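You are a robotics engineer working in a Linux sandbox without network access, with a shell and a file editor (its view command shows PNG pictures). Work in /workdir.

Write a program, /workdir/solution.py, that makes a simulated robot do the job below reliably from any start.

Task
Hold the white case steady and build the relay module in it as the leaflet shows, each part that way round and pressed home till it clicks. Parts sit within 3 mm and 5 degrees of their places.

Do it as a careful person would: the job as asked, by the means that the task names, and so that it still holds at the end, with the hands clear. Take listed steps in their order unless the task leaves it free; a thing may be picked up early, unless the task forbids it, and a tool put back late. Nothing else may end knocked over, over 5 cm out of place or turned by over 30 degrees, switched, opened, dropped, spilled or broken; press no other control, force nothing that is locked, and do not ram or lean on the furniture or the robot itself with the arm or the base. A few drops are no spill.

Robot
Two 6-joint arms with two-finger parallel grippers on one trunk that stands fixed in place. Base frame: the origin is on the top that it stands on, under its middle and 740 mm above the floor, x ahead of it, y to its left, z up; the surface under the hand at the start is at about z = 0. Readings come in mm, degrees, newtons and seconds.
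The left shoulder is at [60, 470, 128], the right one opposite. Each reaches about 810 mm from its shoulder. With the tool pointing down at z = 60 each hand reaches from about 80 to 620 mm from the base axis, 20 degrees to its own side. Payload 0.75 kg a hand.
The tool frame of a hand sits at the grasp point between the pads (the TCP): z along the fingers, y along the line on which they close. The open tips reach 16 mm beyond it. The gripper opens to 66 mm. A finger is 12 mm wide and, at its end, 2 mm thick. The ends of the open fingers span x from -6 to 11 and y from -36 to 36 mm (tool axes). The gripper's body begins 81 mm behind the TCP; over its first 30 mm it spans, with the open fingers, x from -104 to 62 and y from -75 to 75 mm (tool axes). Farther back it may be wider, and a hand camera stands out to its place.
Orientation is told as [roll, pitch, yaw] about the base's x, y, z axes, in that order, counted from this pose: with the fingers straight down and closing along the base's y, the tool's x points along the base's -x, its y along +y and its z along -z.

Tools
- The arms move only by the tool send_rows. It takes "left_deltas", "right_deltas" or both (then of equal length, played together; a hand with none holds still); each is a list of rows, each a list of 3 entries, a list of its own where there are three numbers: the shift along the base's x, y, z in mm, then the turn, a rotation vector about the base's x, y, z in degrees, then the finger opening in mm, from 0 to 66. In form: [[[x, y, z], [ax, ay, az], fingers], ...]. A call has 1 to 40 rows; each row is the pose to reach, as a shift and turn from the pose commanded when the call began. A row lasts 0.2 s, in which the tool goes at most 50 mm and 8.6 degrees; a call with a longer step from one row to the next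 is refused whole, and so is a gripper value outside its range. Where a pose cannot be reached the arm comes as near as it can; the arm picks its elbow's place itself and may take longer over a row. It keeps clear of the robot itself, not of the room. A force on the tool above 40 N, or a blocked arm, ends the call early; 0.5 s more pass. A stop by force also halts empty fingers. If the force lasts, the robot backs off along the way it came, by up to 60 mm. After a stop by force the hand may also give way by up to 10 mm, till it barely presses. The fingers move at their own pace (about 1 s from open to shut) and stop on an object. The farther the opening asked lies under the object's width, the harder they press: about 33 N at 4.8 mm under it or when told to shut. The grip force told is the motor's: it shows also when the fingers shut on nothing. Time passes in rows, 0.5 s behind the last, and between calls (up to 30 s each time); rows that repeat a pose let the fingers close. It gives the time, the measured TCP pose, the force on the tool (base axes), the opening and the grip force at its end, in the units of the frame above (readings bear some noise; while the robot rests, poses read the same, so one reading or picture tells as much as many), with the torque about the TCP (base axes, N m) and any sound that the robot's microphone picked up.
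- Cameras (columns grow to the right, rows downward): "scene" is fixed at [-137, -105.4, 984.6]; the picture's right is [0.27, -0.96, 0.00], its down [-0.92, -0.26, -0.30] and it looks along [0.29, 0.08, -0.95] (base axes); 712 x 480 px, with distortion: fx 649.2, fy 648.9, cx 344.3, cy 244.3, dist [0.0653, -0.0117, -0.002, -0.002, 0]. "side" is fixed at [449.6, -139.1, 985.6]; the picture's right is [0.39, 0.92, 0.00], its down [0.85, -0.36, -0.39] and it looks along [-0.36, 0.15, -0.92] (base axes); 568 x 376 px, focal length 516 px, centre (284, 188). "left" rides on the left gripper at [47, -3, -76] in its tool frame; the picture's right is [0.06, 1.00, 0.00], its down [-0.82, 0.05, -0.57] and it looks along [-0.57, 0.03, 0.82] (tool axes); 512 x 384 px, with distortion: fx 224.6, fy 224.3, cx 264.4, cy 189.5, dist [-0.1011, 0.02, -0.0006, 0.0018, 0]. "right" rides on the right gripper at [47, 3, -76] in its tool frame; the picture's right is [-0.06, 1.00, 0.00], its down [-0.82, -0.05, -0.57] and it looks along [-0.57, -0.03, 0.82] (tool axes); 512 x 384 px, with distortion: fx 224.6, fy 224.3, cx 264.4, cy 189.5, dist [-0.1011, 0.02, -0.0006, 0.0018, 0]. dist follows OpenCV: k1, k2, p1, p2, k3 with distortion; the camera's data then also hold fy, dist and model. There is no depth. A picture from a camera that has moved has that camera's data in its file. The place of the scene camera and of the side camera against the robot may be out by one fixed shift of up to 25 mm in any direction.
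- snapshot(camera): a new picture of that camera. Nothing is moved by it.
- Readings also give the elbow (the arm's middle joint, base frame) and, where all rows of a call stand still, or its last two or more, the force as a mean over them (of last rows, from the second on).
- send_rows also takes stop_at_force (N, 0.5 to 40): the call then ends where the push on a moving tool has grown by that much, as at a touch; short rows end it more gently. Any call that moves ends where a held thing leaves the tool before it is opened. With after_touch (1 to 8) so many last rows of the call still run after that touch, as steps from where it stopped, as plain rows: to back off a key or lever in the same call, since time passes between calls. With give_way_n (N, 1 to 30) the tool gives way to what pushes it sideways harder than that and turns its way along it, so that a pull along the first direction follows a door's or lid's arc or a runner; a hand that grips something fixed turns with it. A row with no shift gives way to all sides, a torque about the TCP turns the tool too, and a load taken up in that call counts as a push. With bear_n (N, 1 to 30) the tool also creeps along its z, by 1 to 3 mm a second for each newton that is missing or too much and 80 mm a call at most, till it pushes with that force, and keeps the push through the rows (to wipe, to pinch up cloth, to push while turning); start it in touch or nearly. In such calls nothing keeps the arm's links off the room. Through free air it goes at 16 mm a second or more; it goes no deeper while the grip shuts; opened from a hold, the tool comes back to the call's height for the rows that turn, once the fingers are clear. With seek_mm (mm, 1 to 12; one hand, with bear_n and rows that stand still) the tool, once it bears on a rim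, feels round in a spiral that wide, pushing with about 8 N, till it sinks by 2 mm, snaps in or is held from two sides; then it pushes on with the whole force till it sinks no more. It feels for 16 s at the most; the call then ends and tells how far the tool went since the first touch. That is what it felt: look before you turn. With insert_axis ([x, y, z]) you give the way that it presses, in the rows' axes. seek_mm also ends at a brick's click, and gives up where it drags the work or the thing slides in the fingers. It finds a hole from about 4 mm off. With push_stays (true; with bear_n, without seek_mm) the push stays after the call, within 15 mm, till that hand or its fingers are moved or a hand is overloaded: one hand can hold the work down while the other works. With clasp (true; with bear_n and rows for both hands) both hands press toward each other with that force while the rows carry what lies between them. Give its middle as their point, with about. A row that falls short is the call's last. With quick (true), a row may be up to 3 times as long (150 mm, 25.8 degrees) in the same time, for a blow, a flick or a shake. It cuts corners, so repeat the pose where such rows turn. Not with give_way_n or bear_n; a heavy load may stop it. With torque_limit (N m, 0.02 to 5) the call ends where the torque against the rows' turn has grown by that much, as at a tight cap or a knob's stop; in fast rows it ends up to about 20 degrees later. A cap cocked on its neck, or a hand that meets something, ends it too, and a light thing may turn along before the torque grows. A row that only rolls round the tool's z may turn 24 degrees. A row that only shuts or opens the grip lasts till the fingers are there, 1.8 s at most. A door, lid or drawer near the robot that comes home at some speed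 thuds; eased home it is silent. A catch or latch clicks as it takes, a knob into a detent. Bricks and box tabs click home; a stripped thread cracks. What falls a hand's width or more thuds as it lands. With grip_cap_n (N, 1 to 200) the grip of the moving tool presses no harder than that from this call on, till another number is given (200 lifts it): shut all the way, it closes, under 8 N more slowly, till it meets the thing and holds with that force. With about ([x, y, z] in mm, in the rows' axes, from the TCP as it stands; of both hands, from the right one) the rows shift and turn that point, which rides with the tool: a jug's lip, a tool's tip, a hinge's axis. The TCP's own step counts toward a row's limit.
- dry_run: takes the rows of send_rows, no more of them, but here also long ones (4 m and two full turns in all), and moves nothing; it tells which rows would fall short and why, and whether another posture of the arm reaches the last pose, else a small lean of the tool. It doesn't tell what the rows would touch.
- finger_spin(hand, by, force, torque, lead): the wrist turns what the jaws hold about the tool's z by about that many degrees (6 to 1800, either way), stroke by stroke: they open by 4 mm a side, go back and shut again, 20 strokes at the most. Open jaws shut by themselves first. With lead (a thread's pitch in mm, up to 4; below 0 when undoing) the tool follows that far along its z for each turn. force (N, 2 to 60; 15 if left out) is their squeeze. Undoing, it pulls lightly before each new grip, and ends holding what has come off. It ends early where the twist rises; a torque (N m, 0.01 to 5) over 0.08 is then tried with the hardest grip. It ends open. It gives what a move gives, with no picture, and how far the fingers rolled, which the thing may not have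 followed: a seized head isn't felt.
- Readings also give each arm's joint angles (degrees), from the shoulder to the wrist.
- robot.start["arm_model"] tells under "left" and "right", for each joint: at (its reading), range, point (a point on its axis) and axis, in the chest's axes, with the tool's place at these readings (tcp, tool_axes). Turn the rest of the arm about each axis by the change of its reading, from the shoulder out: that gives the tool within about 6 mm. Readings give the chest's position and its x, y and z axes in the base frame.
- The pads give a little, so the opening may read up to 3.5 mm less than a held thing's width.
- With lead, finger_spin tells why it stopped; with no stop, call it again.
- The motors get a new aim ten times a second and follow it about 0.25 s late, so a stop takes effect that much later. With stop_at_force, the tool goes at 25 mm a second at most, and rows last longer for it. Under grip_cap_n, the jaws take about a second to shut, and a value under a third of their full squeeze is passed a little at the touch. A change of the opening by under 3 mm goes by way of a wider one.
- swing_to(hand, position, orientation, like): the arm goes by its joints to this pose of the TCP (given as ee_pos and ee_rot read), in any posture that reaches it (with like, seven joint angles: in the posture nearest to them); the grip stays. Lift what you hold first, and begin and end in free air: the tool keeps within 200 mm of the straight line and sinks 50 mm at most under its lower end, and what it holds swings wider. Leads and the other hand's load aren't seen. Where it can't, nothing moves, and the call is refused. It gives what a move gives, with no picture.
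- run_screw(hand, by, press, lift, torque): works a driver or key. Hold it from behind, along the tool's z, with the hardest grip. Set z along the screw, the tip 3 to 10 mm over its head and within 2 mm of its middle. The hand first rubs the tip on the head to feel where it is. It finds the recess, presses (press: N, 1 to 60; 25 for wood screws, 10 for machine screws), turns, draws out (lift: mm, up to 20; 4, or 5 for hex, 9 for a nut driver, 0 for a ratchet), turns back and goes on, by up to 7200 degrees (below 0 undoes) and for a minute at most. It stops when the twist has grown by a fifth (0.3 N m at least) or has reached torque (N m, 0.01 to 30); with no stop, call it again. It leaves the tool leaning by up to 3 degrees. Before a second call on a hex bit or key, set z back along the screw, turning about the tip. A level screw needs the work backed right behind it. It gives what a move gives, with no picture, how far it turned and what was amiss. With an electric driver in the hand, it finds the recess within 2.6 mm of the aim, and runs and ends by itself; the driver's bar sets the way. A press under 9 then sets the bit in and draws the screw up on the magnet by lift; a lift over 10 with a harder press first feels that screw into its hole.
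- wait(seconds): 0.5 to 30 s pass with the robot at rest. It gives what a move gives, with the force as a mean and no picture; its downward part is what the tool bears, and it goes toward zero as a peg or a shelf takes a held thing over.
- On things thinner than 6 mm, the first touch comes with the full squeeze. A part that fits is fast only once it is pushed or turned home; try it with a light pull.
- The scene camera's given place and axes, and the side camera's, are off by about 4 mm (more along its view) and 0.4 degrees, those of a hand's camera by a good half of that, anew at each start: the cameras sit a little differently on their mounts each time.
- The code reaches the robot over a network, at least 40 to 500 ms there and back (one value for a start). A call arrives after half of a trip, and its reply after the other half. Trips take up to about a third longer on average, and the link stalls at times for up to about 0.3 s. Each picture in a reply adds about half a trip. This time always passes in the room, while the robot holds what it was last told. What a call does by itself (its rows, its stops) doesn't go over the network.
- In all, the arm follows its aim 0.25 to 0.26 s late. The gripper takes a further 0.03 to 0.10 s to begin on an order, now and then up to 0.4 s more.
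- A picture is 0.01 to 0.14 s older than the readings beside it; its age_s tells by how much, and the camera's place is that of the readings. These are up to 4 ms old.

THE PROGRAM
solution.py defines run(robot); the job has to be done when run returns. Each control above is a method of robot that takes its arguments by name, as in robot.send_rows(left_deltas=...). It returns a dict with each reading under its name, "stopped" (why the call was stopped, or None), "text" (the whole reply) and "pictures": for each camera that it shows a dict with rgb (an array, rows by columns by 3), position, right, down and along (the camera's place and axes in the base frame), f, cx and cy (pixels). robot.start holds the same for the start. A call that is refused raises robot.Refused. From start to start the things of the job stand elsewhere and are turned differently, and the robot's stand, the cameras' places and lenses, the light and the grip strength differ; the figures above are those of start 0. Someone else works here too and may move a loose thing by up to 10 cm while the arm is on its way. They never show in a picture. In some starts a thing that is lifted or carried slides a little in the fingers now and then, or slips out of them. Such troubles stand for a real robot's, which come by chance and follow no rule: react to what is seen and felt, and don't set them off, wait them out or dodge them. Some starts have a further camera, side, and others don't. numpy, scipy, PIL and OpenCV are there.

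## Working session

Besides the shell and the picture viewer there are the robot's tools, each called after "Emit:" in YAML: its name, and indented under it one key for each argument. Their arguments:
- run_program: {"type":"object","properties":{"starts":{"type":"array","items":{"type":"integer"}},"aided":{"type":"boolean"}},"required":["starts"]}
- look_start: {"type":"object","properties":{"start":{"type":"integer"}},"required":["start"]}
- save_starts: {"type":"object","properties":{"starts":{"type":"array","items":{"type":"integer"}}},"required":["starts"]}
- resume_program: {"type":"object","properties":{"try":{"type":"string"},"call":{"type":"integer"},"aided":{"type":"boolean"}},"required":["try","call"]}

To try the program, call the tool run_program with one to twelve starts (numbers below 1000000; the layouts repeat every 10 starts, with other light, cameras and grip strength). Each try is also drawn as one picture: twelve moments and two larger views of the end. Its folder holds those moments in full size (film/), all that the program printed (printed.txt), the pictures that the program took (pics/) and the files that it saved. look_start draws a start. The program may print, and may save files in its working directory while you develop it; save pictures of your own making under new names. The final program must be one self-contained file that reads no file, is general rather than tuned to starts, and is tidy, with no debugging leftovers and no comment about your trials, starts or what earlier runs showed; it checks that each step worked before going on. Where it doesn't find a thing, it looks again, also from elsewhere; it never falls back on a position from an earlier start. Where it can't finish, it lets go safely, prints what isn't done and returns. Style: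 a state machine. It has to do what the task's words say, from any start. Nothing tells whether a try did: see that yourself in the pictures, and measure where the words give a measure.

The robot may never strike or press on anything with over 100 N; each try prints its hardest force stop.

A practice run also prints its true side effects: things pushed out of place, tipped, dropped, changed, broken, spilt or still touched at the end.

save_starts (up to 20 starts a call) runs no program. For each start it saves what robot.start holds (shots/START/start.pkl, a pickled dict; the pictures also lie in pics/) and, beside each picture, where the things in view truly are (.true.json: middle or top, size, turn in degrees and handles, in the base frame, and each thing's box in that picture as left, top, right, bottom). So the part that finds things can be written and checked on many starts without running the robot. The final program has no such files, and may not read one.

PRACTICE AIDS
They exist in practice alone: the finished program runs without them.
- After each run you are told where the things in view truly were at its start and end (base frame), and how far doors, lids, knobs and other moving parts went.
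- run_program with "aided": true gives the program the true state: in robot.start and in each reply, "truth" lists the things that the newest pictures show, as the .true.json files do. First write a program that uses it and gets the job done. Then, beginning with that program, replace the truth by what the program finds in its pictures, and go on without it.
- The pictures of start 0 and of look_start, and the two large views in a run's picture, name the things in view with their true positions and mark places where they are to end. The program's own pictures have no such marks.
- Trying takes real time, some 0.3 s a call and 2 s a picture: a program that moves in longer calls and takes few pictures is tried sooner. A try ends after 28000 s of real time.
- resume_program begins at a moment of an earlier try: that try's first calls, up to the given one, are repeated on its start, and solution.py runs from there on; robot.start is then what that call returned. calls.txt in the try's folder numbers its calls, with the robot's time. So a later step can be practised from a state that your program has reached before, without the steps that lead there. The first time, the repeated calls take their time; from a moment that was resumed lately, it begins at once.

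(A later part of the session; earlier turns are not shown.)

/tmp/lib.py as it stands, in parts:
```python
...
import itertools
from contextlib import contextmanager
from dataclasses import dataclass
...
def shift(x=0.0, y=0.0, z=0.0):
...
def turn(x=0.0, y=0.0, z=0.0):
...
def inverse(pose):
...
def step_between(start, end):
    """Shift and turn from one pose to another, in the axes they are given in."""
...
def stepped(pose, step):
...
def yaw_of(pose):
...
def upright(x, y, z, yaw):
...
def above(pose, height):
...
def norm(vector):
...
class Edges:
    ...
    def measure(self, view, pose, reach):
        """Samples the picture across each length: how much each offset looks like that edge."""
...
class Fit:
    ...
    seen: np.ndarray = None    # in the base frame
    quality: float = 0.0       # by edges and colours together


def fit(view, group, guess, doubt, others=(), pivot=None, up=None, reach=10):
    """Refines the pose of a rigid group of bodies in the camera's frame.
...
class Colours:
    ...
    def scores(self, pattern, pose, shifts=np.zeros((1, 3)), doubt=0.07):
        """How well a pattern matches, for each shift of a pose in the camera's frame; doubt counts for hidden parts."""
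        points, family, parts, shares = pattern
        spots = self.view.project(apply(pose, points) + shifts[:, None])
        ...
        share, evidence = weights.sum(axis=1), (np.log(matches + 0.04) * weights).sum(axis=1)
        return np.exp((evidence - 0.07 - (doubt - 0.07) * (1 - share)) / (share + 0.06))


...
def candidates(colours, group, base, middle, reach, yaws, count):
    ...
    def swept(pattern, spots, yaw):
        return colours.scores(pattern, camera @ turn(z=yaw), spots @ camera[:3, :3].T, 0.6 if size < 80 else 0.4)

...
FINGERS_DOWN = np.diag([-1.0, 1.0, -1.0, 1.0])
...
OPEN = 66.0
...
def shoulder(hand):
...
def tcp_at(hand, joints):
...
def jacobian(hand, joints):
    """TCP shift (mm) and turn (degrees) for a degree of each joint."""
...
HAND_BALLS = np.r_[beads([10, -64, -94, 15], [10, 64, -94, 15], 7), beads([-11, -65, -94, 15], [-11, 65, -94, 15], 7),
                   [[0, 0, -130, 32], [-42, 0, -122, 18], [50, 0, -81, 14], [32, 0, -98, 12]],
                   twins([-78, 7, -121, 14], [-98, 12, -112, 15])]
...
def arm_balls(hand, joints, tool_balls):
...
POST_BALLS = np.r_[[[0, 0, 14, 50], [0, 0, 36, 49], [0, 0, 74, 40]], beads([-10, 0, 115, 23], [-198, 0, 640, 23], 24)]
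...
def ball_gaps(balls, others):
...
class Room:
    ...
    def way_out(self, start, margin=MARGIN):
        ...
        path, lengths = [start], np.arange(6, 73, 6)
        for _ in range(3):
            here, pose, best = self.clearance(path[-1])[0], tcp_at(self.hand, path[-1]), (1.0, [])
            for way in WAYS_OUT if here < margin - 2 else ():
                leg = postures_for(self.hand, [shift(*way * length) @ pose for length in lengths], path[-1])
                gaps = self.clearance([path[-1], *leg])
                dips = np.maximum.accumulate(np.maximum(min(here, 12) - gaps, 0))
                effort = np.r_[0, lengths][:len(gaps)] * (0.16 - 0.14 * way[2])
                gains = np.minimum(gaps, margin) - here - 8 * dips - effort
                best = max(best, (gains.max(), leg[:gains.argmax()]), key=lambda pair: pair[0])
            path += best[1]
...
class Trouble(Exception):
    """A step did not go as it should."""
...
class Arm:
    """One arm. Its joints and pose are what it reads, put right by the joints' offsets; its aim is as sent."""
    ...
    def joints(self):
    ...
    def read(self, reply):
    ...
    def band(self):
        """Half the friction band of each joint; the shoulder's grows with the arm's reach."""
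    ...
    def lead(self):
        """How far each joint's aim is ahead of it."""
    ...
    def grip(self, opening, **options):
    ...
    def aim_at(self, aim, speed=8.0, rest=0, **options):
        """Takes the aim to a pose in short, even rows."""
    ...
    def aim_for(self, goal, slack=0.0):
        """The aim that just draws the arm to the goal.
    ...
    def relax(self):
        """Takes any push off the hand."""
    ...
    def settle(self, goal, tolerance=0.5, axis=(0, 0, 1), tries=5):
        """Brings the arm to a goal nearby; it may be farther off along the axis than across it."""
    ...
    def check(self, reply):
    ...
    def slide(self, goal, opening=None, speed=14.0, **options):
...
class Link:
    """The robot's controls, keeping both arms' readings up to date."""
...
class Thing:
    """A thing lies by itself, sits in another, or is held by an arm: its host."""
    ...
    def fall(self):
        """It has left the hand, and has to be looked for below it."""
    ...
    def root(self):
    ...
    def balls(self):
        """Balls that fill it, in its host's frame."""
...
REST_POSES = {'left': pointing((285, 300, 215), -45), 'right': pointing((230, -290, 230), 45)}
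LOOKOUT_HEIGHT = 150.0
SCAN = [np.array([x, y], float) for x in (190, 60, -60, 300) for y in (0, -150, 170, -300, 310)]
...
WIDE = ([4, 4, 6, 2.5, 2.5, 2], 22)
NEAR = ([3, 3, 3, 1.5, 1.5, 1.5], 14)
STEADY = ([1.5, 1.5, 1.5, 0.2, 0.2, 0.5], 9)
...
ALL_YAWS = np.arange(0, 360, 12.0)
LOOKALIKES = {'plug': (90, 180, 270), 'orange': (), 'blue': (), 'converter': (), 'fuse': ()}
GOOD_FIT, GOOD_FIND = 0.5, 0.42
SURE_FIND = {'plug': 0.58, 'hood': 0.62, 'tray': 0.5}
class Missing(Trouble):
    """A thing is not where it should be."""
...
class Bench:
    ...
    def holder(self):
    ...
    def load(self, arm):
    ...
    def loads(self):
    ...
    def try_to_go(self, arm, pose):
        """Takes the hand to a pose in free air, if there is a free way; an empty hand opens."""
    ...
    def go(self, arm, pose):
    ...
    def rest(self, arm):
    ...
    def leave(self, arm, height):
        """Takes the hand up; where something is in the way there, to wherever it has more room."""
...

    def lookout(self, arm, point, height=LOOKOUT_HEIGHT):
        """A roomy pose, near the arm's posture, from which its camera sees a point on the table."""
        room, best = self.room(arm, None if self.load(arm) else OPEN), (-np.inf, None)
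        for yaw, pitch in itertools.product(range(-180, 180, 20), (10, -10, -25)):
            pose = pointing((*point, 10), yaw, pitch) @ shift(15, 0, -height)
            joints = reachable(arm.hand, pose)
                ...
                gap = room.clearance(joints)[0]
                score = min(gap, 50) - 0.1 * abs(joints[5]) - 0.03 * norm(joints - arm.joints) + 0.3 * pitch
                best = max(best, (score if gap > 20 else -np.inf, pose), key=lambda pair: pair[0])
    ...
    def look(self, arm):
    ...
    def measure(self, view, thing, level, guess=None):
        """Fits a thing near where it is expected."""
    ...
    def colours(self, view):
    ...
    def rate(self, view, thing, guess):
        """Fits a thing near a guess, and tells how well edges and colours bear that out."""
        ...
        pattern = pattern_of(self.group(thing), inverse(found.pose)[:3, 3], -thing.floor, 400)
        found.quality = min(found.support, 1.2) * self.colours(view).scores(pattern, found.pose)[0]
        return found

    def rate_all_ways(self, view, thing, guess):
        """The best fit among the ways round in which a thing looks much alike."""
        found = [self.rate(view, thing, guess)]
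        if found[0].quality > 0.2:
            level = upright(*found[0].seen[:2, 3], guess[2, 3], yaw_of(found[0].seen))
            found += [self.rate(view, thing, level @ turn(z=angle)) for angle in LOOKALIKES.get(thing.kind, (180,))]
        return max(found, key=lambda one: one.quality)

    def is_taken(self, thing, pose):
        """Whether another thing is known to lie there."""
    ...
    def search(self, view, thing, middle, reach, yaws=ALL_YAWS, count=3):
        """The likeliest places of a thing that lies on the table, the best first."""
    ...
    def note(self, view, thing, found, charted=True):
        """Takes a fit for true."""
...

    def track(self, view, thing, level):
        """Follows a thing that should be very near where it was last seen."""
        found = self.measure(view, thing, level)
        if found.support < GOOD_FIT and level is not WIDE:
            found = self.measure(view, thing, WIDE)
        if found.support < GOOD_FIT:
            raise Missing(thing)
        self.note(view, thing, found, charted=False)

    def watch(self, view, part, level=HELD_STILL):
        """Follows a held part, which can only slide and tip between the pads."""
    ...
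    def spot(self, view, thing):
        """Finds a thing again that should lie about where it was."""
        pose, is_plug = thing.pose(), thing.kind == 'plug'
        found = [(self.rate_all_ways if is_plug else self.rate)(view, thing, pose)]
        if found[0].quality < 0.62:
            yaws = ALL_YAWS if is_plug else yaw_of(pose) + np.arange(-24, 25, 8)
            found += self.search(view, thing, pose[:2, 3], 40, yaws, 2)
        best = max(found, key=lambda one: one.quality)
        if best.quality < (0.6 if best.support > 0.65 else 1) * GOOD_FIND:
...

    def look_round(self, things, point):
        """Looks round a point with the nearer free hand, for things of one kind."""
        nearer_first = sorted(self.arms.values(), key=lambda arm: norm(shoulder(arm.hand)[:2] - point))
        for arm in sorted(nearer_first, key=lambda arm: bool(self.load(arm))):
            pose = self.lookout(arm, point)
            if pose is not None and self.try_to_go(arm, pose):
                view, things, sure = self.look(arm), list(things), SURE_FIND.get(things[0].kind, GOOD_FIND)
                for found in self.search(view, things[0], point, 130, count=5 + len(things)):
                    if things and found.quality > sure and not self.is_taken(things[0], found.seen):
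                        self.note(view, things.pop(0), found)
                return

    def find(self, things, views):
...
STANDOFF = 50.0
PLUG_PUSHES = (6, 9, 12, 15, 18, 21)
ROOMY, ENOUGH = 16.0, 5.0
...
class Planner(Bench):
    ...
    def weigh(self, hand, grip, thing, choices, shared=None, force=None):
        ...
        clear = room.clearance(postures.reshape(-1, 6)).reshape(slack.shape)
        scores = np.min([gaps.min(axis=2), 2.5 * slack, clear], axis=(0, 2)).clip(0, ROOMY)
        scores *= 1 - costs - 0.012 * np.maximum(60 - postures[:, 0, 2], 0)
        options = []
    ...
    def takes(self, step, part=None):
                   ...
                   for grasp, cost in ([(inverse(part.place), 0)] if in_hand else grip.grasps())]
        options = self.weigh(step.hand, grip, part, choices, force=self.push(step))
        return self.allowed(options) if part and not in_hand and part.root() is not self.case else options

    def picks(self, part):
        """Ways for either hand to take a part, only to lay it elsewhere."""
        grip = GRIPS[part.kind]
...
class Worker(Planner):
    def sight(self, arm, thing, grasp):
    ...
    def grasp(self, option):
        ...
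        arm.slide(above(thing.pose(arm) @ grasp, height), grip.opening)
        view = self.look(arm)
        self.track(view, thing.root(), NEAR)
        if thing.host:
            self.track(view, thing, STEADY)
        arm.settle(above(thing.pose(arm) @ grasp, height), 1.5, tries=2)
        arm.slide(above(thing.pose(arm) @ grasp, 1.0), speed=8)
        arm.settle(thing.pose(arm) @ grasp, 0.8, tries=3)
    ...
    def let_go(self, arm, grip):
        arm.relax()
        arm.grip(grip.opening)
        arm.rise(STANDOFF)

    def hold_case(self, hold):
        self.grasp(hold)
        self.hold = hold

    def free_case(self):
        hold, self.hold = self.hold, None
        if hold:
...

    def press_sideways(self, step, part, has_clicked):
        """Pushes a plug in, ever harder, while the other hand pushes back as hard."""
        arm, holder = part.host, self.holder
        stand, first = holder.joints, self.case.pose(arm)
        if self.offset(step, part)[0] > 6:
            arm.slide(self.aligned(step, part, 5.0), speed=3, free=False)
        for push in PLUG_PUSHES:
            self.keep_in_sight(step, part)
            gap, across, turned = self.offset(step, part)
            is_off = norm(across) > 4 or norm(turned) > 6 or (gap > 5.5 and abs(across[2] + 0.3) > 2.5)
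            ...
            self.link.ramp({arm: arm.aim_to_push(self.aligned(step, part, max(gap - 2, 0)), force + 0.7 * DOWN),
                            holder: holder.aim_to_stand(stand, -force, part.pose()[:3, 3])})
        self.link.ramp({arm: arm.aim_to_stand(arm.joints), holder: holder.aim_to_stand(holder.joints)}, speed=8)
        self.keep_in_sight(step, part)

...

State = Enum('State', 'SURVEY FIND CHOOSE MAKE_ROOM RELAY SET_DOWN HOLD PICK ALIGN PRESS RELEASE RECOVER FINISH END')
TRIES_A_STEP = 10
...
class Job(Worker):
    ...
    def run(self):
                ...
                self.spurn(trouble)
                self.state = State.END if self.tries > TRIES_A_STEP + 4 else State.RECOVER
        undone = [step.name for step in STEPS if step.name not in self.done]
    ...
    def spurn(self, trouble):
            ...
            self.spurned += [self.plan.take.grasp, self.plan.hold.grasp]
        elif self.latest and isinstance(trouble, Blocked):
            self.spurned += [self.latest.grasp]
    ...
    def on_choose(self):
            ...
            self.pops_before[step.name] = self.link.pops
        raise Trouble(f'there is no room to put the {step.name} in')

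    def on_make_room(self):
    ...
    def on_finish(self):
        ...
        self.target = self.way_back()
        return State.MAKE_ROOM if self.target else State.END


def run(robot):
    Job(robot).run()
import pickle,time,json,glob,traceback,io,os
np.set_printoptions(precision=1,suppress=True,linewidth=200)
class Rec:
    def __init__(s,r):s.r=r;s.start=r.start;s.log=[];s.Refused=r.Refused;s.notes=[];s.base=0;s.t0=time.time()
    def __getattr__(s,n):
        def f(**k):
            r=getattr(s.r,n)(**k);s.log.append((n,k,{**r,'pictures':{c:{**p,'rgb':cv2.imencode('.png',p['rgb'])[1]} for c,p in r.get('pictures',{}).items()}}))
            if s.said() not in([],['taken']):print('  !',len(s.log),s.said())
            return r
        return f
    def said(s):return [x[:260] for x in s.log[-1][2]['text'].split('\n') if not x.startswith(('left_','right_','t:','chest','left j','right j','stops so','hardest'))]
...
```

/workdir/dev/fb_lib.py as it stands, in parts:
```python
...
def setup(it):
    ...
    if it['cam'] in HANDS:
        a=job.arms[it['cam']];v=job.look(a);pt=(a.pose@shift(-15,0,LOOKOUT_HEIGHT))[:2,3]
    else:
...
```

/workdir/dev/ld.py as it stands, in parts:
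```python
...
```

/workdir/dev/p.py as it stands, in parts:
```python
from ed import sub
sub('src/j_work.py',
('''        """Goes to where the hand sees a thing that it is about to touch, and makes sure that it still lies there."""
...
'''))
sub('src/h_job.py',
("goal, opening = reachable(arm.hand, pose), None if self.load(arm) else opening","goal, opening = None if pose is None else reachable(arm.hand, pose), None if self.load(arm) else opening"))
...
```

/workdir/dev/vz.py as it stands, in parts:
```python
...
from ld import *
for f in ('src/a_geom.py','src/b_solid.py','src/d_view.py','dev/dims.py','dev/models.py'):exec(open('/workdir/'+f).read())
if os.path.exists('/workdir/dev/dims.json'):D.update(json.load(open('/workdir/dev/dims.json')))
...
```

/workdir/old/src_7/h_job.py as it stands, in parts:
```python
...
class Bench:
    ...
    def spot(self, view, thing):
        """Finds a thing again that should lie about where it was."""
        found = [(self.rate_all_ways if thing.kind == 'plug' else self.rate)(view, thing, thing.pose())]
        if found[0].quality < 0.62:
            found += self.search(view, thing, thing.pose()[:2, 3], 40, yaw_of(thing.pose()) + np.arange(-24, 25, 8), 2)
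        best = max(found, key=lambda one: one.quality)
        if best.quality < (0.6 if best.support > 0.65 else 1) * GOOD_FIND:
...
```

```bash
cd /workdir/runs; for s in 60 65; do grep -B32 "would not line up" 043_start$s/trace.txt | grep "offset\|would\|plan" | cut -c1-110 | tail -36; echo; done
```

```text
  offset 617 12.4 [  1.    0.  -10.1] [-0.6 -0.7  0.1] F [0.5 3.5 1.7] case [177.4  22.   -0. ] -73.2 [-3.5  2
  offset 621 11.8 [-2.9  0.   2.6] [ 0.3  0.7 -0.2] F [ -4.  -11.6  -2.1] case [177.5  21.7  -0.2] -73.2 [-5.4
  offset 625 10.6 [ 1.4  0.  -4. ] [-0.4 -0.4 -0.5] F [ 0.8  4.1 -3.8] case [177.1  21.8  -0.2] -73.2 [-4.6  2
  offset 629 10.4 [-1.3  0.   2.3] [ 0.1  0.2 -0.3] F [-1.3 -5.  -3.4] case [178.8  21.4  -0.5] -73.2 [-0.5 -0
  offset 633 9.7 [ 1.7  0.  -1.9] [-0.3  0.  -0.6] F [1.3 2.  2.4] case [179.1  22.2  -0.2] -73.2 [-4.4  3.   
  offset 637 12.6 [-2.2  0.   4.3] [ 0.1  0.5 -0.5] F [ -3.6 -11.1  -2.5] case [179.1  22.   -0.5] -73.2 [-2.3
  offset 641 11.3 [-1.3  0.   3.6] [-0.   0.6 -0.5] F [ 4.6 18.2 -0.4] case [179.   22.1  -0.2] -73.2 [-3.   2
  offset 645 9.8 [ 1.9  0.  -4.5] [-0.4 -0.4  0. ] F [-0.7  2.6  3.2] case [179.1  22.1  -0.1] -73.2 [-3.7  2.
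ALIGN: the plug 1 would not line up

  offset 416 16.3 [ 0.1  0.  -1.3] [-0.3 -0.1  0.4] F [ 0.2 -9.9  2.2] case [177.1  26.3   0.9] -108.1 [ 0.5 -
  offset 420 11.3 [-0.5  0.   2.4] [-0.2  0.  -0.5] F [-0.2 12.2  0. ] case [177.4  26.5   0.7] -107.9 [ 0.3 -
  offset 424 10.7 [ 0.4  0.  -1.1] [-0.3 -0.1  0. ] F [-0.9 21.2 -1.3] case [177.3  26.2   0.9] -107.9 [-0.1 -
  offset 428 11.7 [-0.8  0.   0.8] [-0.4  0.2  0. ] F [-0.1  0.9  0.2] case [177.3  26.1   1.2] -108.0 [ 1.2 -
  offset 432 10.6 [ 1.8  0.  -1.6] [-0.1 -0.6 -0.3] F [-0.3  4.4  2.6] case [177.3  26.1   1. ] -108.0 [ 0.9 -
  offset 436 11.5 [-0.9  0.   0.8] [-0.4  0.1 -0.2] F [ 0.3  8.1 -2.8] case [177.4  26.3   1.1] -108.0 [ 0.2 -
  offset 440 11.7 [-1.7  0.   3.2] [-0.5  0.1 -0.2] F [ 0.1  5.2 -0.4] case [177.4  25.9   1.2] -108.0 [ 0.6 -
  offset 444 10.9 [ 0.3  0.  -2.3] [-0.4 -0.1  0.3] F [ 0.4 -6.2 -0.8] case [177.4  26.1   1.3] -108.0 [ 0.9 -
ALIGN: the plug 1 would not line up
  offset 468 15.0 [ 1.9  0.  -1.4] [ 0.4 -0.8  0.3] F [-0.7  2.9  3.3] case [178.   25.3  -0.2] -108.1 [ 1.1 -
  offset 472 10.0 [-1.6  0.   0.1] [-0.4  0.  -0.2] F [  0.6 -12.2  -0.5] case [177.8  25.3   0.1] -107.9 [2.2
  offset 476 11.8 [-1.3  0.   1.5] [-0.3  0.1  0.2] F [-0.7 -3.5 -4.4] case [177.7  25.4  -0.1] -108.0 [1.4 0.
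  offset 480 11.1 [-0.6  0.   1.3] [-0.2  0.1 -0.1] F [-0.4 -5.4  1. ] case [178.   25.5  -0. ] -107.9 [1.4 0.
  offset 484 10.6 [ 0.6  0.  -1. ] [ 0.1 -0.2 -0. ] F [ 0.8 -8.1  3. ] case [177.8  25.2  -0. ] -108.0 [1.9 0.
  offset 488 11.6 [-1.3  0.  -1.8] [-0.4  0.2  0.2] F [-2.  12.7  0.7] case [177.7  25.4   0.2] -107.9 [ 1.4 -
  offset 492 10.1 [-0.5  0.   1.6] [-0.3  0.  -0.3] F [-1.3 14.3  0.2] case [177.9  25.5  -0. ] -107.8 [ 0.7 -
  offset 496 12.2 [-1.1  0.   1.9] [-0.3  0.   0.1] F [  1.7 -17.   -0.9] case [178.   25.4   0.1] -107.9 [0.4
ALIGN: the plug 1 would not line up
  offset 608 16.3 [ 1.1  0.  -8.7] [ 0.4 -0.5  0.3] F [0.9 0.2 1.7] case [176.7  24.7  -0.1] -106.3 [ 1.5 -0.7
  offset 612 11.3 [-2.4  0.   2.2] [-0.4  0.7 -0. ] F [ 0.5 -3.7 -3.6] case [176.8  24.5   0.3] -106.4 [ 1.7 -
  offset 616 11.2 [ 1.1  0.  -1.9] [-0.3 -0.1  0. ] F [-0.7  4.4  1.7] case [177.   24.5  -0.1] -106.4 [ 0.9 -
  offset 620 10.5 [-1.   0.   1.2] [-0.   0.2 -0.2] F [-2.  10.7  7.5] case [177.2  24.5   0.1] -106.3 [ 0.6 -
  offset 624 11.4 [ 2.2  0.  -3.5] [ 0.  -0.5 -0.2] F [-1.9  0.4 -3.9] case [176.7  24.7   0.1] -106.3 [1.6 0.
  offset 628 9.4 [-1.2  0.   1.5] [ 0.1  0.5 -0. ] F [1.  1.4 9.1] case [177.2  24.3   0.2] -106.2 [ 1.  -0.5 
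  offset 632 12.6 [ 4.6  0.  -9.5] [-0.5 -1.3 -0.1] F [-2.  13.4 -0.8] case [176.8  24.4  -0. ] -106.4 [ 0.3 -
  offset 636 8.9 [ 0.4  0.  -3.8] [16.4  0.   0.1] F [-0.1  6.4 -3. ] case [176.8  24.6   0.3] -106.3 [ 1.4 -0
ALIGN: the plug 1 would not line up
```

```bash
cd /workdir/dev; cat > q.py <<'EOF'
exec(open('replay.py').read())
def show(run,a,b,hand):
    d=glob.glob(f'/workdir/runs/{run}*')[0];s,l=pickle.load(open(d+'/log.pkl','rb'));REC=Fake(s);L=Link(REC);arm=L.arms[hand];aim=arm.aim
    for i,(n,k,rep) in enumerate(l[:b]):
        if 'left_ee_pos' not in rep or n in('snapshot','dry_run'):continue
        before=arm.reading.copy();arm.read(rep)
        if n=='swing_to' and k['hand']==hand:
            aim=shift(*k['position']);aim[:3,:3]=Rotation.from_euler('xyz',k['orientation'],degrees=True).as_matrix();aim=aim@FINGERS_DOWN
        elif n=='send_rows' and hand+'_deltas' in k:r=k[hand+'_deltas'][-1];aim=stepped(aim,np.r_[r[0],r[1]])
        else:continue
        if 'is now the measured' in rep['text']:aim=arm.read_pose
        arm.aim=aim
        if i>=a:print(i+1,len(k.get(hand+'_deltas',[])),'q',arm.reading.round(1),'moved',np.array2string((arm.reading-before)[:3],precision=2),'lead',np.array2string(arm.lead()[:3],precision=2),'band',np.array2string(arm.band()[1:3],precision=2))
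show('043_start60',612,645,'right');print();show('043_start65',604,636,'right')
EOF
timeout 100 python q.py
```

```text
614 36 q [73.5 52.7 36.  -1.9 90.1 54.3] moved [ -52.58   68.29 -103.21] lead [ 0.22 -1.24 -0.35] band [1.13 0.34]
616 8 q [73.4 54.8 40.7 -1.7 84.8 52.4] moved [-0.1   2.12  4.65] lead [ 0.   -0.35 -0.55] band [1.13 0.34]
618 6 q [73.5 54.4 40.4 -1.6 85.7 52.1] moved [ 0.12 -0.48 -0.27] lead [ 0.31 -3.41  0.32] band [1.13 0.34]
619 2 q [73.7 53.1 42.4 -1.7 84.2 52.7] moved [ 0.17 -1.23  1.99] lead [ 0.17 -3.25  0.42] band [1.13 0.34]
620 3 q [73.6 53.1 41.6 -1.7 84.1 52.9] moved [-0.03 -0.03 -0.83] lead [-0.01 -1.51  0.19] band [1.13 0.34]
622 2 q [73.6 52.8 44.  -1.7 82.9 53. ] moved [-0.05 -0.33  2.43] lead [-0.05 -1.98 -0.9 ] band [1.13 0.34]
623 3 q [73.5 54.  41.  -1.6 85.1 53.2] moved [-0.07  1.23 -3.  ] lead [-0.02 -0.55 -0.52] band [1.13 0.34]
624 4 q [73.5 53.6 42.  -1.7 84.5 53.2] moved [ 0.01 -0.42  0.96] lead [ 0.01 -3.23  0.26] band [1.13 0.34]
626 3 q [73.5 53.3 41.5 -1.6 84.4 52.9] moved [-0.01 -0.3  -0.49] lead [ 0.26 -3.16 -0.14] band [1.13 0.34]
627 4 q [73.7 53.2 42.4 -1.7 84.1 53.1] moved [ 0.17 -0.08  0.9 ] lead [ 0.11 -1.76  0.01] band [1.13 0.34]
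628 4 q [73.7 53.1 41.6 -2.  84.5 53.1] moved [-0.05 -0.06 -0.75] lead [-0.04 -3.08 -0.09] band [1.13 0.34]
630 5 q [73.5 53.  42.6 -1.6 83.9 52.9] moved [-0.19 -0.09  1.  ] lead [ 0.03 -0.57 -0.34] band [1.13 0.34]
631 4 q [73.4 53.  41.4 -1.6 84.5 53. ] moved [-0.09  0.01 -1.2 ] lead [-0.02 -1.84 -0.08] band [1.13 0.34]
632 4 q [73.4 53.1 42.5 -1.6 84.1 53. ] moved [0.02 0.05 1.06] lead [ 0.21 -0.28 -0.19] band [1.13 0.34]
634 2 q [73.4 54.1 40.6 -1.7 85.1 53. ] moved [-0.    1.04 -1.88] lead [ 0.07 -0.73 -0.35] band [1.13 0.34]
635 4 q [73.4 53.7 41.4 -1.7 84.9 53. ] moved [ 0.06 -0.4   0.8 ] lead [ 0.19 -2.85 -0.35] band [1.13 0.34]
636 3 q [73.4 53.7 40.2 -1.7 85.1 52.9] moved [-0.05 -0.06 -1.18] lead [-0.01 -1.47 -0.28] band [1.13 0.34]
638 2 q [73.4 53.6 41.3 -1.7 84.8 53. ] moved [ 0.01 -0.04  1.03] lead [ 0.21 -2.97  0.6 ] band [1.13 0.34]
639 4 q [73.4 53.6 41.9 -1.6 84.  53. ] moved [ 0.04 -0.03  0.66] lead [ 0.17 -0.73 -0.93] band [1.13 0.34]
640 5 q [73.4 53.1 41.4 -1.5 84.4 52.9] moved [-0.05 -0.51 -0.5 ] lead [-0.04 -2.81 -0.35] band [1.13 0.34]
642 5 q [73.3 53.3 42.2 -1.6 84.3 53.1] moved [-0.08  0.19  0.77] lead [ 0.01 -0.38 -0.33] band [1.13 0.34]
643 3 q [73.5 53.5 40.6 -1.7 84.7 52.6] moved [ 0.17  0.24 -1.57] lead [ 0.11 -0.93  0.1 ] band [1.13 0.34]
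644 3 q [73.4 53.7 41.8 -1.7 84.6 52.5] moved [-0.08  0.19  1.17] lead [-0.02 -0.63  0.22] band [1.13 0.34]

605 24 q [ 92.6  52.8  42.4 -24.2  95.6 -75. ] moved [ 45.83  73.99 -68.09] lead [ 0.26 -0.02 -0.98] band [1.13 0.34]
607 6 q [ 93.   56.6  42.  -23.8  93.3 -72.1] moved [ 0.35  3.76 -0.4 ] lead [ 0.16  0.02 -1.45] band [1.14 0.34]
609 5 q [ 92.4  56.3  41.7 -23.8  93.9 -72.3] moved [-0.51 -0.29 -0.34] lead [-0.12 -3.06  0.03] band [1.14 0.34]
610 2 q [ 92.5  55.2  43.6 -23.7  92.7 -72.2] moved [ 0.02 -1.08  1.93] lead [-0.19 -2.91 -0.18] band [1.13 0.34]
611 2 q [ 92.3  55.1  42.5 -23.7  92.8 -72.3] moved [-0.16 -0.07 -1.14] lead [-0.12 -2.68 -0.21] band [1.13 0.34]
613 4 q [ 92.4  55.   43.6 -23.6  92.7 -72.3] moved [ 0.07 -0.1   1.15] lead [ 0.03 -1.49 -0.09] band [1.13 0.34]
614 3 q [ 92.3  55.   42.5 -23.6  93.1 -72.2] moved [-0.05  0.01 -1.11] lead [-0.18 -1.69 -0.05] band [1.13 0.34]
615 4 q [ 92.3  55.1  43.5 -23.5  92.6 -72.2] moved [-0.01  0.02  0.99] lead [-0.08 -0.42 -0.09] band [1.13 0.34]
617 2 q [ 92.4  55.3  43.2 -23.6  92.9 -72.1] moved [ 0.06  0.22 -0.29] lead [-0.3  -0.32 -1.35] band [1.13 0.34]
618 4 q [ 92.2  55.3  42.  -23.6  93.5 -72.2] moved [-0.2   0.02 -1.14] lead [-0.18 -1.86 -0.52] band [1.14 0.34]
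619 4 q [ 92.3  55.3  42.5 -23.9  93.1 -72.3] moved [ 0.13 -0.02  0.48] lead [-0.07 -0.02 -0.12] band [1.14 0.34]
621 2 q [ 92.4  55.3  42.7 -24.1  93.1 -72.1] moved [ 0.12 -0.01  0.15] lead [-0.09  0.09 -0.1 ] band [1.14 0.34]
622 2 q [ 92.4  55.5  43.  -23.8  93.1 -72.1] moved [0.03 0.28 0.28] lead [-0.05 -0.19 -0.28] band [1.14 0.34]
623 5 q [ 92.5  55.6  42.9 -23.7  93.3 -72.1] moved [ 0.02  0.02 -0.08] lead [-0.41 -2.69 -1.09] band [1.14 0.34]
625 2 q [ 92.1  55.5  41.7 -23.7  93.7 -72.2] moved [-0.33 -0.02 -1.17] lead [-0.17 -2.51 -0.38] band [1.14 0.34]
626 2 q [ 92.2  55.2  42.6 -23.8  93.  -72.1] moved [ 0.06 -0.39  0.9 ] lead [ 0.24 -2.49  0.34] band [1.13 0.34]
627 5 q [ 92.3  54.8  43.5 -24.2  92.4 -72.2] moved [ 0.13 -0.4   0.9 ] lead [ 0.33  0.35 -0.43] band [1.13 0.34]
629 4 q [ 92.7  56.1  43.2 -24.6  92.4 -72.2] moved [ 0.34  1.37 -0.3 ] lead [ 0.17  1.4  -0.01] band [1.14 0.34]
630 5 q [ 92.4  55.6  43.9 -23.5  92.5 -72.2] moved [-0.24 -0.52  0.68] lead [-0.07 -1.62  0.45] band [1.14 0.34]
631 3 q [ 92.3  55.5  43.9 -22.9  92.7 -72.2] moved [-0.09 -0.07 -0.03] lead [-0.13 -2.28 -0.57] band [1.14 0.34]
633 3 q [ 92.3  55.5  43.4 -23.7  92.7 -72.2] moved [-0.02 -0.08 -0.5 ] lead [ 0.15 -2.67 -0.74] band [1.14 0.34]
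634 2 q [ 92.3  55.1  43.1 -23.7  92.7 -72.2] moved [ 0.02 -0.32 -0.26] lead [ 0.16 -2.8  -0.56] band [1.13 0.34]
635 2 q [ 92.3  55.   43.5 -23.7  92.6 -72.2] moved [-0.01 -0.16  0.39] lead [ 0.11 -2.75 -0.11] band [1.13 0.34]
```

```bash
cd /workdir/dev; python - <<'EOF'
from ed import sub
sub('src/a_geom.py',("from contextlib import contextmanager","from contextlib import contextmanager, suppress"))
sub('src/d_view.py',("""    quality: float = 0.0       # by edges and colours together
""","""    quality: float = 0.0       # by edges and colours together
    in_sight: float = 0.0      # the share of its colours that nothing hides
    lead: float = 0.0          # in quality, over the other ways round
"""))
sub('src/d_wsearch.py',
('''        """How well a pattern matches, for each shift of a pose in the camera's frame; doubt counts for hidden parts."""
''','''        """How well a pattern matches, and how much of it is in sight, for each shift of a pose in the camera's frame.

        doubt: what the hidden parts cost.
        """
'''),
("(share + 0.06))\n","(share + 0.06)), share\n"),
("0.6 if size < 80 else 0.4)","0.6 if size < 80 else 0.4)[0]"))
sub('src/h_job.py',
("GOOD_FIT, GOOD_FIND = 0.5, 0.42","GOOD_FIT, CLEAR_FIT, GOOD_FIND = 0.5, 0.62, 0.42"),
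('''    def lookout(self, arm, point, height=LOOKOUT_HEIGHT):
        """A roomy pose, near the arm's posture, from which its camera sees a point on the table."""
''','''    def lookout(self, arm, point, spin):
        """A roomy pose, with the wrist spun by about so much, from which the hand's camera sees a point on the table."""
'''),
("@ shift(15, 0, -height)","@ LOOKOUT"),
("LOOKOUT_HEIGHT = 150.0","LOOKOUT = shift(45, 0, -150)"),
("0.1 * abs(joints[5]) - 0.03","0.15 * abs(abs(joints[5]) - spin) - 0.03"),
("""        found.quality = min(found.support, 1.2) * self.colours(view).scores(pattern, found.pose)[0]
""","""        (match,), (found.in_sight,) = self.colours(view).scores(pattern, found.pose)
        found.quality = min(found.support, 1.2) * match
"""),
("""        found = [self.rate(view, thing, guess)]
        if found[0].quality > 0.2:
            level = upright(*found[0].seen[:2, 3], guess[2, 3], yaw_of(found[0].seen))
            found += [self.rate(view, thing, level @ turn(z=angle)) for angle in LOOKALIKES.get(thing.kind, (180,))]
        return max(found, key=lambda one: one.quality)
""","""        best = self.rate(view, thing, guess)
        for _ in range(2 if best.quality > 0.2 else 0):
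            level = upright(*best.seen[:2, 3], guess[2, 3], yaw_of(best.seen)) if thing.kind == 'plug' else best.seen
            rivals = [self.rate(view, thing, level @ turn(z=angle)) for angle in LOOKALIKES.get(thing.kind, (180,))]
            best, second = sorted([best, *rivals, Fit(None)], key=lambda one: -one.quality)[:2]
            best.lead = best.quality - second.quality
            if not any(best is rival for rival in rivals):
                break
        return best
"""),
('''    def track(self, view, thing, level):
        """Follows a thing that should be very near where it was last seen."""
        found = self.measure(view, thing, level)
        if found.support < GOOD_FIT and level is not WIDE:
            found = self.measure(view, thing, WIDE)
        if found.support < GOOD_FIT:
            raise Missing(thing)
        self.note(view, thing, found, charted=False)
''','''    def search_near(self, view, thing):
        pose = thing.pose()
        yaws = ALL_YAWS if thing.kind == 'plug' else yaw_of(pose) + np.arange(-24, 25, 8)
        return self.search(view, thing, pose[:2, 3], 40, yaws, 2)

    def track(self, view, thing, level, enough=GOOD_FIT):
        """Follows a thing that should be very near where it was last seen; farther off, where it fits badly there."""
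        found = [self.measure(view, thing, level)]
        if found[0].support < enough:
            found += [self.measure(view, thing, WIDE)]
        if found[-1].support < enough and not thing.host:
            found += [one for one in self.search_near(view, thing) if one.quality > GOOD_FIND]
        best = max(found, key=lambda one: one.support)
        if best.support < GOOD_FIT:
            raise Missing(thing)
        self.note(view, thing, best, charted=False)
'''),
("""        pose, is_plug = thing.pose(), thing.kind == 'plug'
        found = [(self.rate_all_ways if is_plug else self.rate)(view, thing, pose)]
        if found[0].quality < 0.62:
            yaws = ALL_YAWS if is_plug else yaw_of(pose) + np.arange(-24, 25, 8)
            found += self.search(view, thing, pose[:2, 3], 40, yaws, 2)
""","""        found = [(self.rate_all_ways if thing.kind == 'plug' else self.rate)(view, thing, thing.pose())]
        if found[0].quality < CLEAR_FIT:
            found += self.search_near(view, thing)
"""),
('''    def look_round(self, things, point):
        """Looks round a point with the nearer free hand, for things of one kind."""
        nearer_first = sorted(self.arms.values(), key=lambda arm: norm(shoulder(arm.hand)[:2] - point))
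        for arm in sorted(nearer_first, key=lambda arm: bool(self.load(arm))):
            pose = self.lookout(arm, point)
            if pose is not None and self.try_to_go(arm, pose):
                view, things, sure = self.look(arm), list(things), SURE_FIND.get(things[0].kind, GOOD_FIND)
                for found in self.search(view, things[0], point, 130, count=5 + len(things)):
                    if things and found.quality > sure and not self.is_taken(things[0], found.seen):
                        self.note(view, things.pop(0), found)
                return
''','''    def look_at(self, point, spin):
        """A view of a point from the nearer free hand that can get there."""
        nearer_first = sorted(self.arms.values(), key=lambda arm: norm(shoulder(arm.hand)[:2] - point))
        for arm in sorted(nearer_first, key=lambda arm: bool(self.load(arm))):
            pose = self.lookout(arm, point, spin)
            if pose is not None and self.try_to_go(arm, pose):
                return self.look(arm)
        return None

    def look_round(self, things, point):
        """Looks round a point for things of one kind, and again from another side at a find that is in doubt."""
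        things, kind = list(things), things[0].kind
        for spin in (0, 90):
            view, doubtful = self.look_at(point, spin), []
            for found in self.search(view, things[0], point, 130, count=5 + len(things)) if view else []:
                if things and found.quality > 0.35 and not self.is_taken(things[0], found.seen):
                    is_clear = found.in_sight > 0.55 and (found.lead > 0.08 or kind == 'plug')
                    if is_clear and found.quality > SURE_FIND.get(kind, GOOD_FIND):
                        self.note(view, things.pop(0), found)
                    else:
                        doubtful.append(found)
            if not things or not doubtful:
                return
            point = doubtful[0].seen[:2, 3]
'''))
sub('src/j_work.py',
("""        view = self.look(arm)
        self.track(view, thing.root(), NEAR)
        if thing.host:
            self.track(view, thing, STEADY)
        arm.settle(above(thing.pose(arm) @ grasp, height), 1.5, tries=2)
""","""        for _ in range(3):
            view, expected = self.look(arm), thing.pose(arm)
            self.track(view, thing.root(), NEAR, CLEAR_FIT)
            if thing.host:
                self.track(view, thing, STEADY)
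            arm.settle(above(thing.pose(arm) @ grasp, height), 1.5, tries=2)
            if norm(step_between(expected, thing.pose(arm))[:3]) < 5:
                break
"""),
("""        view = self.look(arm)
        self.watch(view, part)
        if not step.hides_case:
            self.spot(view, self.case)
        arm.slide(self.aligned(step, part, step.depth + 8), speed=10)
""",'''        view, held = self.look(arm), part.place
        self.watch(view, part)
        if norm(step_between(held, part.place)) > 8:
            raise Trouble(f'the {part.name} has slid in the fingers')
        if not step.hides_case:
            self.spot(view, self.case)
        self.close_in(step, part, 10)

    def close_in(self, step, part, speed):
        """Brings a held part to just before the rim of its place, by sight."""
        arm = part.host
        arm.slide(self.aligned(step, part, step.depth + 8), speed=speed)
'''),
('''    def press_sideways(self''','''    def enter(self, step, part):
        """Sets a plug's nose into its header; where it comes in too high or too low, draws it back and aims again."""
        for again in range(3):
            if again:
                self.close_in(step, part, 4)
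            part.host.slide(self.aligned(step, part, 5.0), speed=3, free=False)
            self.keep_in_sight(step, part)
            gap, across, _ = self.offset(step, part)
            if gap < 5.5 or abs(across[2] + 0.4) < 1.6:
                break

    def press_sideways(self'''),
("""        stand, first = holder.joints, self.case.pose(arm)
        if self.offset(step, part)[0] > 6:
            arm.slide(self.aligned(step, part, 5.0), speed=3, free=False)
        for push in PLUG_PUSHES:
            self.keep_in_sight(step, part)
""","""        if self.offset(step, part)[0] > 6:
            self.enter(step, part)
        stand, first = holder.joints, self.case.pose(arm)
        for push in PLUG_PUSHES:
"""),
("""part.pose()[:3, 3])})
        self.link.ramp""","""part.pose()[:3, 3])})
            self.keep_in_sight(step, part)
        self.link.ramp"""),
("""        arm.relax()
        if not part:
            arm.grip(min(arm.gap + 14, OPEN))
        elif self.is_near_home(step, part, 25):
            axis = (part.pose() @ inverse(step.home))[:3, :3] @ step.axis
            goal = shift(*axis * -(step.depth + 8)) @ arm.pose
            arm.slide(goal, speed=4, free=False)
            arm.settle(goal, 2.0, tries=3)
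""","""        arm.relax()
        if not part:
            arm.grip(min(arm.gap + 14, OPEN))
        elif self.is_near_home(step, part, 25):
            axis = (part.pose() @ inverse(step.home))[:3, :3] @ step.axis
            goal = shift(*axis * (self.offset(step, part)[0] - step.depth - 14)) @ arm.pose
            with suppress(Blocked):
                arm.slide(goal, speed=4, free=False)
                arm.settle(goal, 2.0, tries=3)
"""))
sub('src/i_plan.py',
("""        scores = np.min([gaps.min(axis=2), 2.5 * slack, clear], axis=(0, 2)).clip(0, ROOMY)
""","""        as_read = arm_balls(hand, postures.reshape(-1, 6) - self.arms[hand].offsets, HAND_BALLS)
        to_post = ball_gaps(as_read, POST_BALLS).min(axis=1).reshape(slack.shape) - 1
        scores = np.min([gaps.min(axis=2), 2.5 * slack, clear, 2 * to_post], axis=(0, 2)).clip(0, ROOMY)
"""),
("""        options = self.weigh(step.hand, grip, part, choices, force=self.push(step))
""","""        options = self.weigh(step.hand, grip, part, choices, force=self.push(step))
        carried = [Thing(step.name, step.kind, above(before, height)).balls() for height in (0, 35)]
        for option in options:
            option.balls = np.concatenate([option.balls, *carried])
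"""))
sub('src/k_job.py',
("""State = Enum('State', 'SURVEY FIND CHOOSE MAKE_ROOM RELAY SET_DOWN HOLD PICK ALIGN PRESS RELEASE RECOVER FINISH END')""",
"""State = Enum('State', 'SURVEY FIND CHOOSE MAKE_ROOM RELAY SET_DOWN HOLD PICK ALIGN PRESS RELEASE RECOVER FINISH '
                      'GIVE_UP END')"""),
("State.END if self.tries > TRIES_A_STEP + 4","State.GIVE_UP if self.tries > TRIES_A_STEP + 4"),
("elif self.latest and isinstance(trouble, Blocked):","elif self.latest and (isinstance(trouble, Blocked) or self.tries > 1):"),
("""        raise Trouble(f'there is no room to put the {step.name} in')
""","""        self.case.astray, parts[0].root().astray = self.tries % 3 == 1, self.tries % 3 == 1 and not self.loads()
        raise Trouble(f'there is no room to put the {step.name} in')
"""),
("""        return State.MAKE_ROOM if self.target else State.END
""",'''        return State.MAKE_ROOM if self.target else State.END

    def on_give_up(self):
        """Lowers what a hand still holds until it touches, and takes both hands clear, as far as they will go."""
        for arm in self.arms.values():
            with suppress(Trouble):
                if self.load(arm):
                    arm.aim_at(above(arm.aim, -arm.pose[2, 3]), stop_at_force=10, free=False)
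                    self.load(arm).fall()
            with suppress(Trouble):
                arm.grip(min(arm.gap + 14, OPEN))
                self.leave(arm, STANDOFF)
                self.rest(arm)
        return State.END
'''))
sub('dev/fb_lib.py',("@shift(-15,0,LOOKOUT_HEIGHT)","@shift(-15,0,150)"))
EOF
cd ..; OUT=/tmp/lib.py sh dev/mkexp.sh; cd dev; export OMP_NUM_THREADS=1 OPENBLAS_NUM_THREADS=1; (timeout 550 python plan_test.py "range(5)" > /tmp/p1 2>&1 &  timeout 550 python plan_test.py "range(5,10)" > /tmp/p2 2>&1; wait); cat /tmp/p1 /tmp/p2
```

```text
0 boa 7H ora 13H blu 13 blu 14 ora 16 con 16 fus 16 rad 16 hoo 14H dis 16H ROOMcase y180p-40 [89.  0.] [  9. -16. -10.] right 16 fro 8[y90p-6 y0p-54 e73]H RELAYhood[-22.   0.   0.] 16 y90p-0 fro 9[y90p-24 y180p-45 e70]H RELAYhood[-22.   0.   0.] 16 y90p-0 bac 7[y90p-12 y180p-45 e75]H ROOMplug y0p24 [0 0] [-38.  53.   0.] right 15 bac 6[y-90p-0 y0p-54 e48]H 7s
1 boa 5H ora 13H blu 13 blu 13 ora 14 con 14 fus 15 rad 15 hoo 11H dis 16H ROOMcase y0p-50 [-89.   0.] [ 68.   0. -10.] left 16 fro 6[y90p-24 y0p-54 e55]H RELAYhood[-22.   0.   0.] 16 y90p-0 fro 7[y90p-6 y180p-54 e85]H RELAYhood[-22.   0.   0.] 16 y90p-0 bac 9[y-90p-0 y180p-54 e67]H bac 11[y-90p-0 y0p-54 e59]H 5s
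2 boa 7H ora 13H blu 14 blu 14 ora 14 con 15 fus 15 rad 15 hoo 15H dis 16H fro 13[y90p-6 y0p-54 e81]H ROOMcase y180p-40 [89.  0.] [  0. -33. -19.] right 16 RELAYhood[-22.   0. 180.] 16 y90p-0 fro 9[y-90p24 y180p-45 e56]H RELAYhood[-22.   0.   0.] 16 y90p-0 bac 14[y90p-18 y180p-45 e60]H bac 9[y-90p-0 y0p-54 e63]H 8s
3 ROOMcase y0p-45 [-89.   0.] [  0.   0. -19.] left 16 boa 8H ora 13H blu 14 blu 14 ora 14 con 15 fus 15 rad 15 hoo 15H dis 16H ROOMcase y0p-22 [-89.   0.] [  0.   0. -10.] left 14 fro 9[y90p-30 y0p-50 e40]H RELAYhood[-22.   0.   0.] 13 y90p8 fro 12[y90p-12 y180p-54 e92]H RELAYhood[-22.   0.  30.] 16 y90p-0 bac 8[y-90p-0 y180p-54 e65]H ROOMplug y-21p24 [ 8. -3.] [34. 56.  0.] right 8 bac 14[y90p-18 y0p-50 e58]H 10s
4 boa 9H ora 13H blu 14 blu 14 ora 14 con 15 fus 15 rad 15 hoo 15H dis 16H ROOMcase y180p-45 [89.  0.] [ 29. -16. -19.] right 16 fro 11[y90p-6 y0p-54 e77]H RELAYhood[-22.   0. 180.] 16 y90p-0 fro 10[y-90p24 y180p-45 e66]H RELAYhood[-22.   0.   0.] 16 y90p-0 bac 15[y90p-18 y180p-45 e67]H ROOMplug y180p-36 [0 0] [-10. -64.   0.] right 16 bac 7[y-90p-0 y0p-54 e53]H 7s
5 boa 7H ora 13H blu 14 blu 14 ora 14 con 15 fus 15 rad 15 hoo 15H dis 16H ROOMcase y0p-40 [-89.   0.] [33.  0.  0.] left 16 RELAYhood[-22.   0.  30.] 16 y90p-0 fro 6[y-90p24 y0p-45 e48]H ROOMcase y0p-34 [-89.   0.] [ 0. 18.  0.] left 15 RELAYhood[-22.   0.  60.] 16 y-90p-0 fro 7[y90p-6 y180p-54 e93]H RELAYhood[-22.   0.  60.] 16 y-90p-0 bac 6[y90p-18 y180p-50 e58]H bac 6[y90p-18 y0p-40 e54]H 14s
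6 boa 7H ora 9H blu 9 blu 9 ora 9 con 10 fus 10 rad 10 hoo 15H dis 16H fro 13[y90p-6 y0p-54 e73]H RELAYhood[-22.   0. 180.] 15 y-90p-12 fro 9[y90p-24 y180p-45 e68]H RELAYhood[-22.   0.   0.] 16 y-90p-0 bac 15[y90p-18 y180p-45 e79]H ROOMcase y180p-45 [89.  0.] [  0. -33. -10.] right 16 bac 8[y-90p-0 y0p-54 e59]H 3s
7 ROOMcase y180p-45 [-89.   0.] [  0.   0. -10.] left 16 boa 8H ora 13H blu 14 blu 14 ora 14 con 15 fus 15 rad 15 hoo 15H dis 16H ROOMcase y180p-50 [89.  0.] [  0. -33. -10.] right 16 fro 5[y90p-24 y0p-45 e42]H ROOMplug y180p-24 [0 0] [ 18. -62.   0.] right 8 RELAYhood[-22.   0.   0.] 16 y90p-0 fro 13[y90p-6 y180p-54 e90]H RELAYhood[-22.   0.   0.] 16 y90p-0 bac 7[y90p-18 y180p-50 e44]H bac 14[y90p-18 y0p-50 e63]H 8s
8 boa 7H ora 7H blu 7 blu 7 ora 8 con 8 fus 8 rad 8 hoo 13H dis 16H fro 8[y90p-6 y0p-54 e75]H ROOMcase y180p-45 [89.  0.] [16. -9. 10.] right 16 RELAYhood[-22.   0.   0.] 16 y90p-0 fro 11[y-90p24 y180p-45 e60]H RELAYhood[-22.   0.   0.] 16 y90p-0 bac 11[y90p-18 y180p-45 e53]H bac 9[y-90p-0 y0p-54 e64]H 3s
9 boa 8H ora 12H blu 12 blu 12 ora 14 con 14 fus 14 rad 14 hoo 16H dis 16H ROOMcase y180p-50 [89.  0.] [16. -9. 10.] right 13 RELAYhood[-22.   0.  30.] 16 y90p-0 fro 7[y-90p24 y0p-50 e42]H RELAYhood[-22.   0.   0.] 16 y90p-0 fro 12[y90p-6 y180p-54 e90]H RELAYhood[-22.   0.   0.] 16 y90p-0 bac 8[y90p-18 y180p-50 e49]H bac 14[y90p-18 y0p-50 e62]H 6s
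```

```bash
cd /workdir/dev; cat > e25.py <<'EOF'
SETS=np.array(list(itertools.product((False,True),repeat=6))[1:])
def nudge(self,goal,axis,scatter):
    along=np.outer(axis,axis);W=np.eye(6)*0.6;W[:3,:3]=np.eye(3)-0.6*along
    rates,error=W@jacobian(self.hand,self.joints),W@step_between(self.pose,goal)
    best=None
    for moving in SETS:
        change=np.linalg.lstsq(rates*moving,error,rcond=None)[0]
        cost=norm(rates@change-error)**2+norm(rates*moving*scatter)**2+0.01*norm(change)**2
        if best is None or cost<best[0]:best=cost,change,moving
    _,change,moving=best
    pull=np.clip(change/[0.02,0.1,0.04,0.1,0.1,0.1],-1,1)
    return tcp_at(self.hand,self.reading+np.where(moving,change+self.droop+pull*self.band(),self.lead()))
band0=Arm.band
Arm.band=lambda a:band0(a)+getattr(a,'extra',0)
def settle(arm,goal,axis,mode,tries=10):
    worst=0;axis=np.array(axis)
    for n in range(tries):
        error=step_between(arm.pose,goal);along=error[:3]@axis;across=norm(error[:3]-along*axis)
        if n:worst=max(worst,across)
        if max(across,abs(along)/2.5,norm(error[3:])/1.8)<0.55:return n,worst
        aim=nudge(arm,goal,axis,np.array([.02,.07,.04,.03,.03,.03])) if 'B' in mode else arm.aim_for(goal,slack=0.5)
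        droop,before=arm.droop.copy(),arm.reading.copy()
        arm.check(arm.aim_at(aim,rest=1))
        if 'C' in mode:
            moved=arm.reading-before;way=np.sign(moved)*(np.abs(moved)>.25);surprise=arm.droop-droop
            back=(way*arm.way<0)*np.array([0,1,1,0,0,0])
            extra=np.clip(arm.extra+0.5*surprise*way*back,-0.9*band0(arm),0.6*band0(arm))
            arm.droop=arm.droop-(extra-arm.extra)*way;arm.extra=extra;arm.way=np.where(way,way,arm.way)
    return tries,worst
def main(r):
    job=Job(r)
    for a in job.arms.values():job.rest(a)
    arm=job.arms['right']
    for q,ax in (([73.5,46,42,-1.7,88,53],(.96,.29,0)),([88,46,42,-24,97,-75],(.95,-.31,0)),([70,25,70,0,85,20],(0,0,1))):
        base=tcp_at('right',np.array(q,float));base[2,3]=max(base[2,3],85);out=[]
        for mode in ('A','B','C','BC'):
            job.go(arm,above(base,35));arm.extra=np.zeros(6);arm.way=np.zeros(6);rng=np.random.default_rng(3);res=[]
            for k in range(10):
                if k%2==0:
                    arm.extra=np.zeros(6);arm.way=np.zeros(6)
                    arm.slide(above(base,35));arm.slide(shift(*-5*np.array(ax)*(ax[2]==0))@base,speed=10);goal=base
                else:goal=stepped(base,rng.normal(size=6)*[.8,.8,.8,.3,.3,.3])
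                res.append(settle(arm,goal,ax,mode))
            res=np.array(res);out.append(f'{mode} n {res[:,0].mean():.1f} fail {(res[:,0]==10).sum()} worst {res[:,1].mean():.1f}/{res[:,1].max():.1f}')
        print(q[0],' | '.join(out))
EOF
cd ..; sh dev/mkexp.sh dev/e25.py
```

```text
(no output)
```

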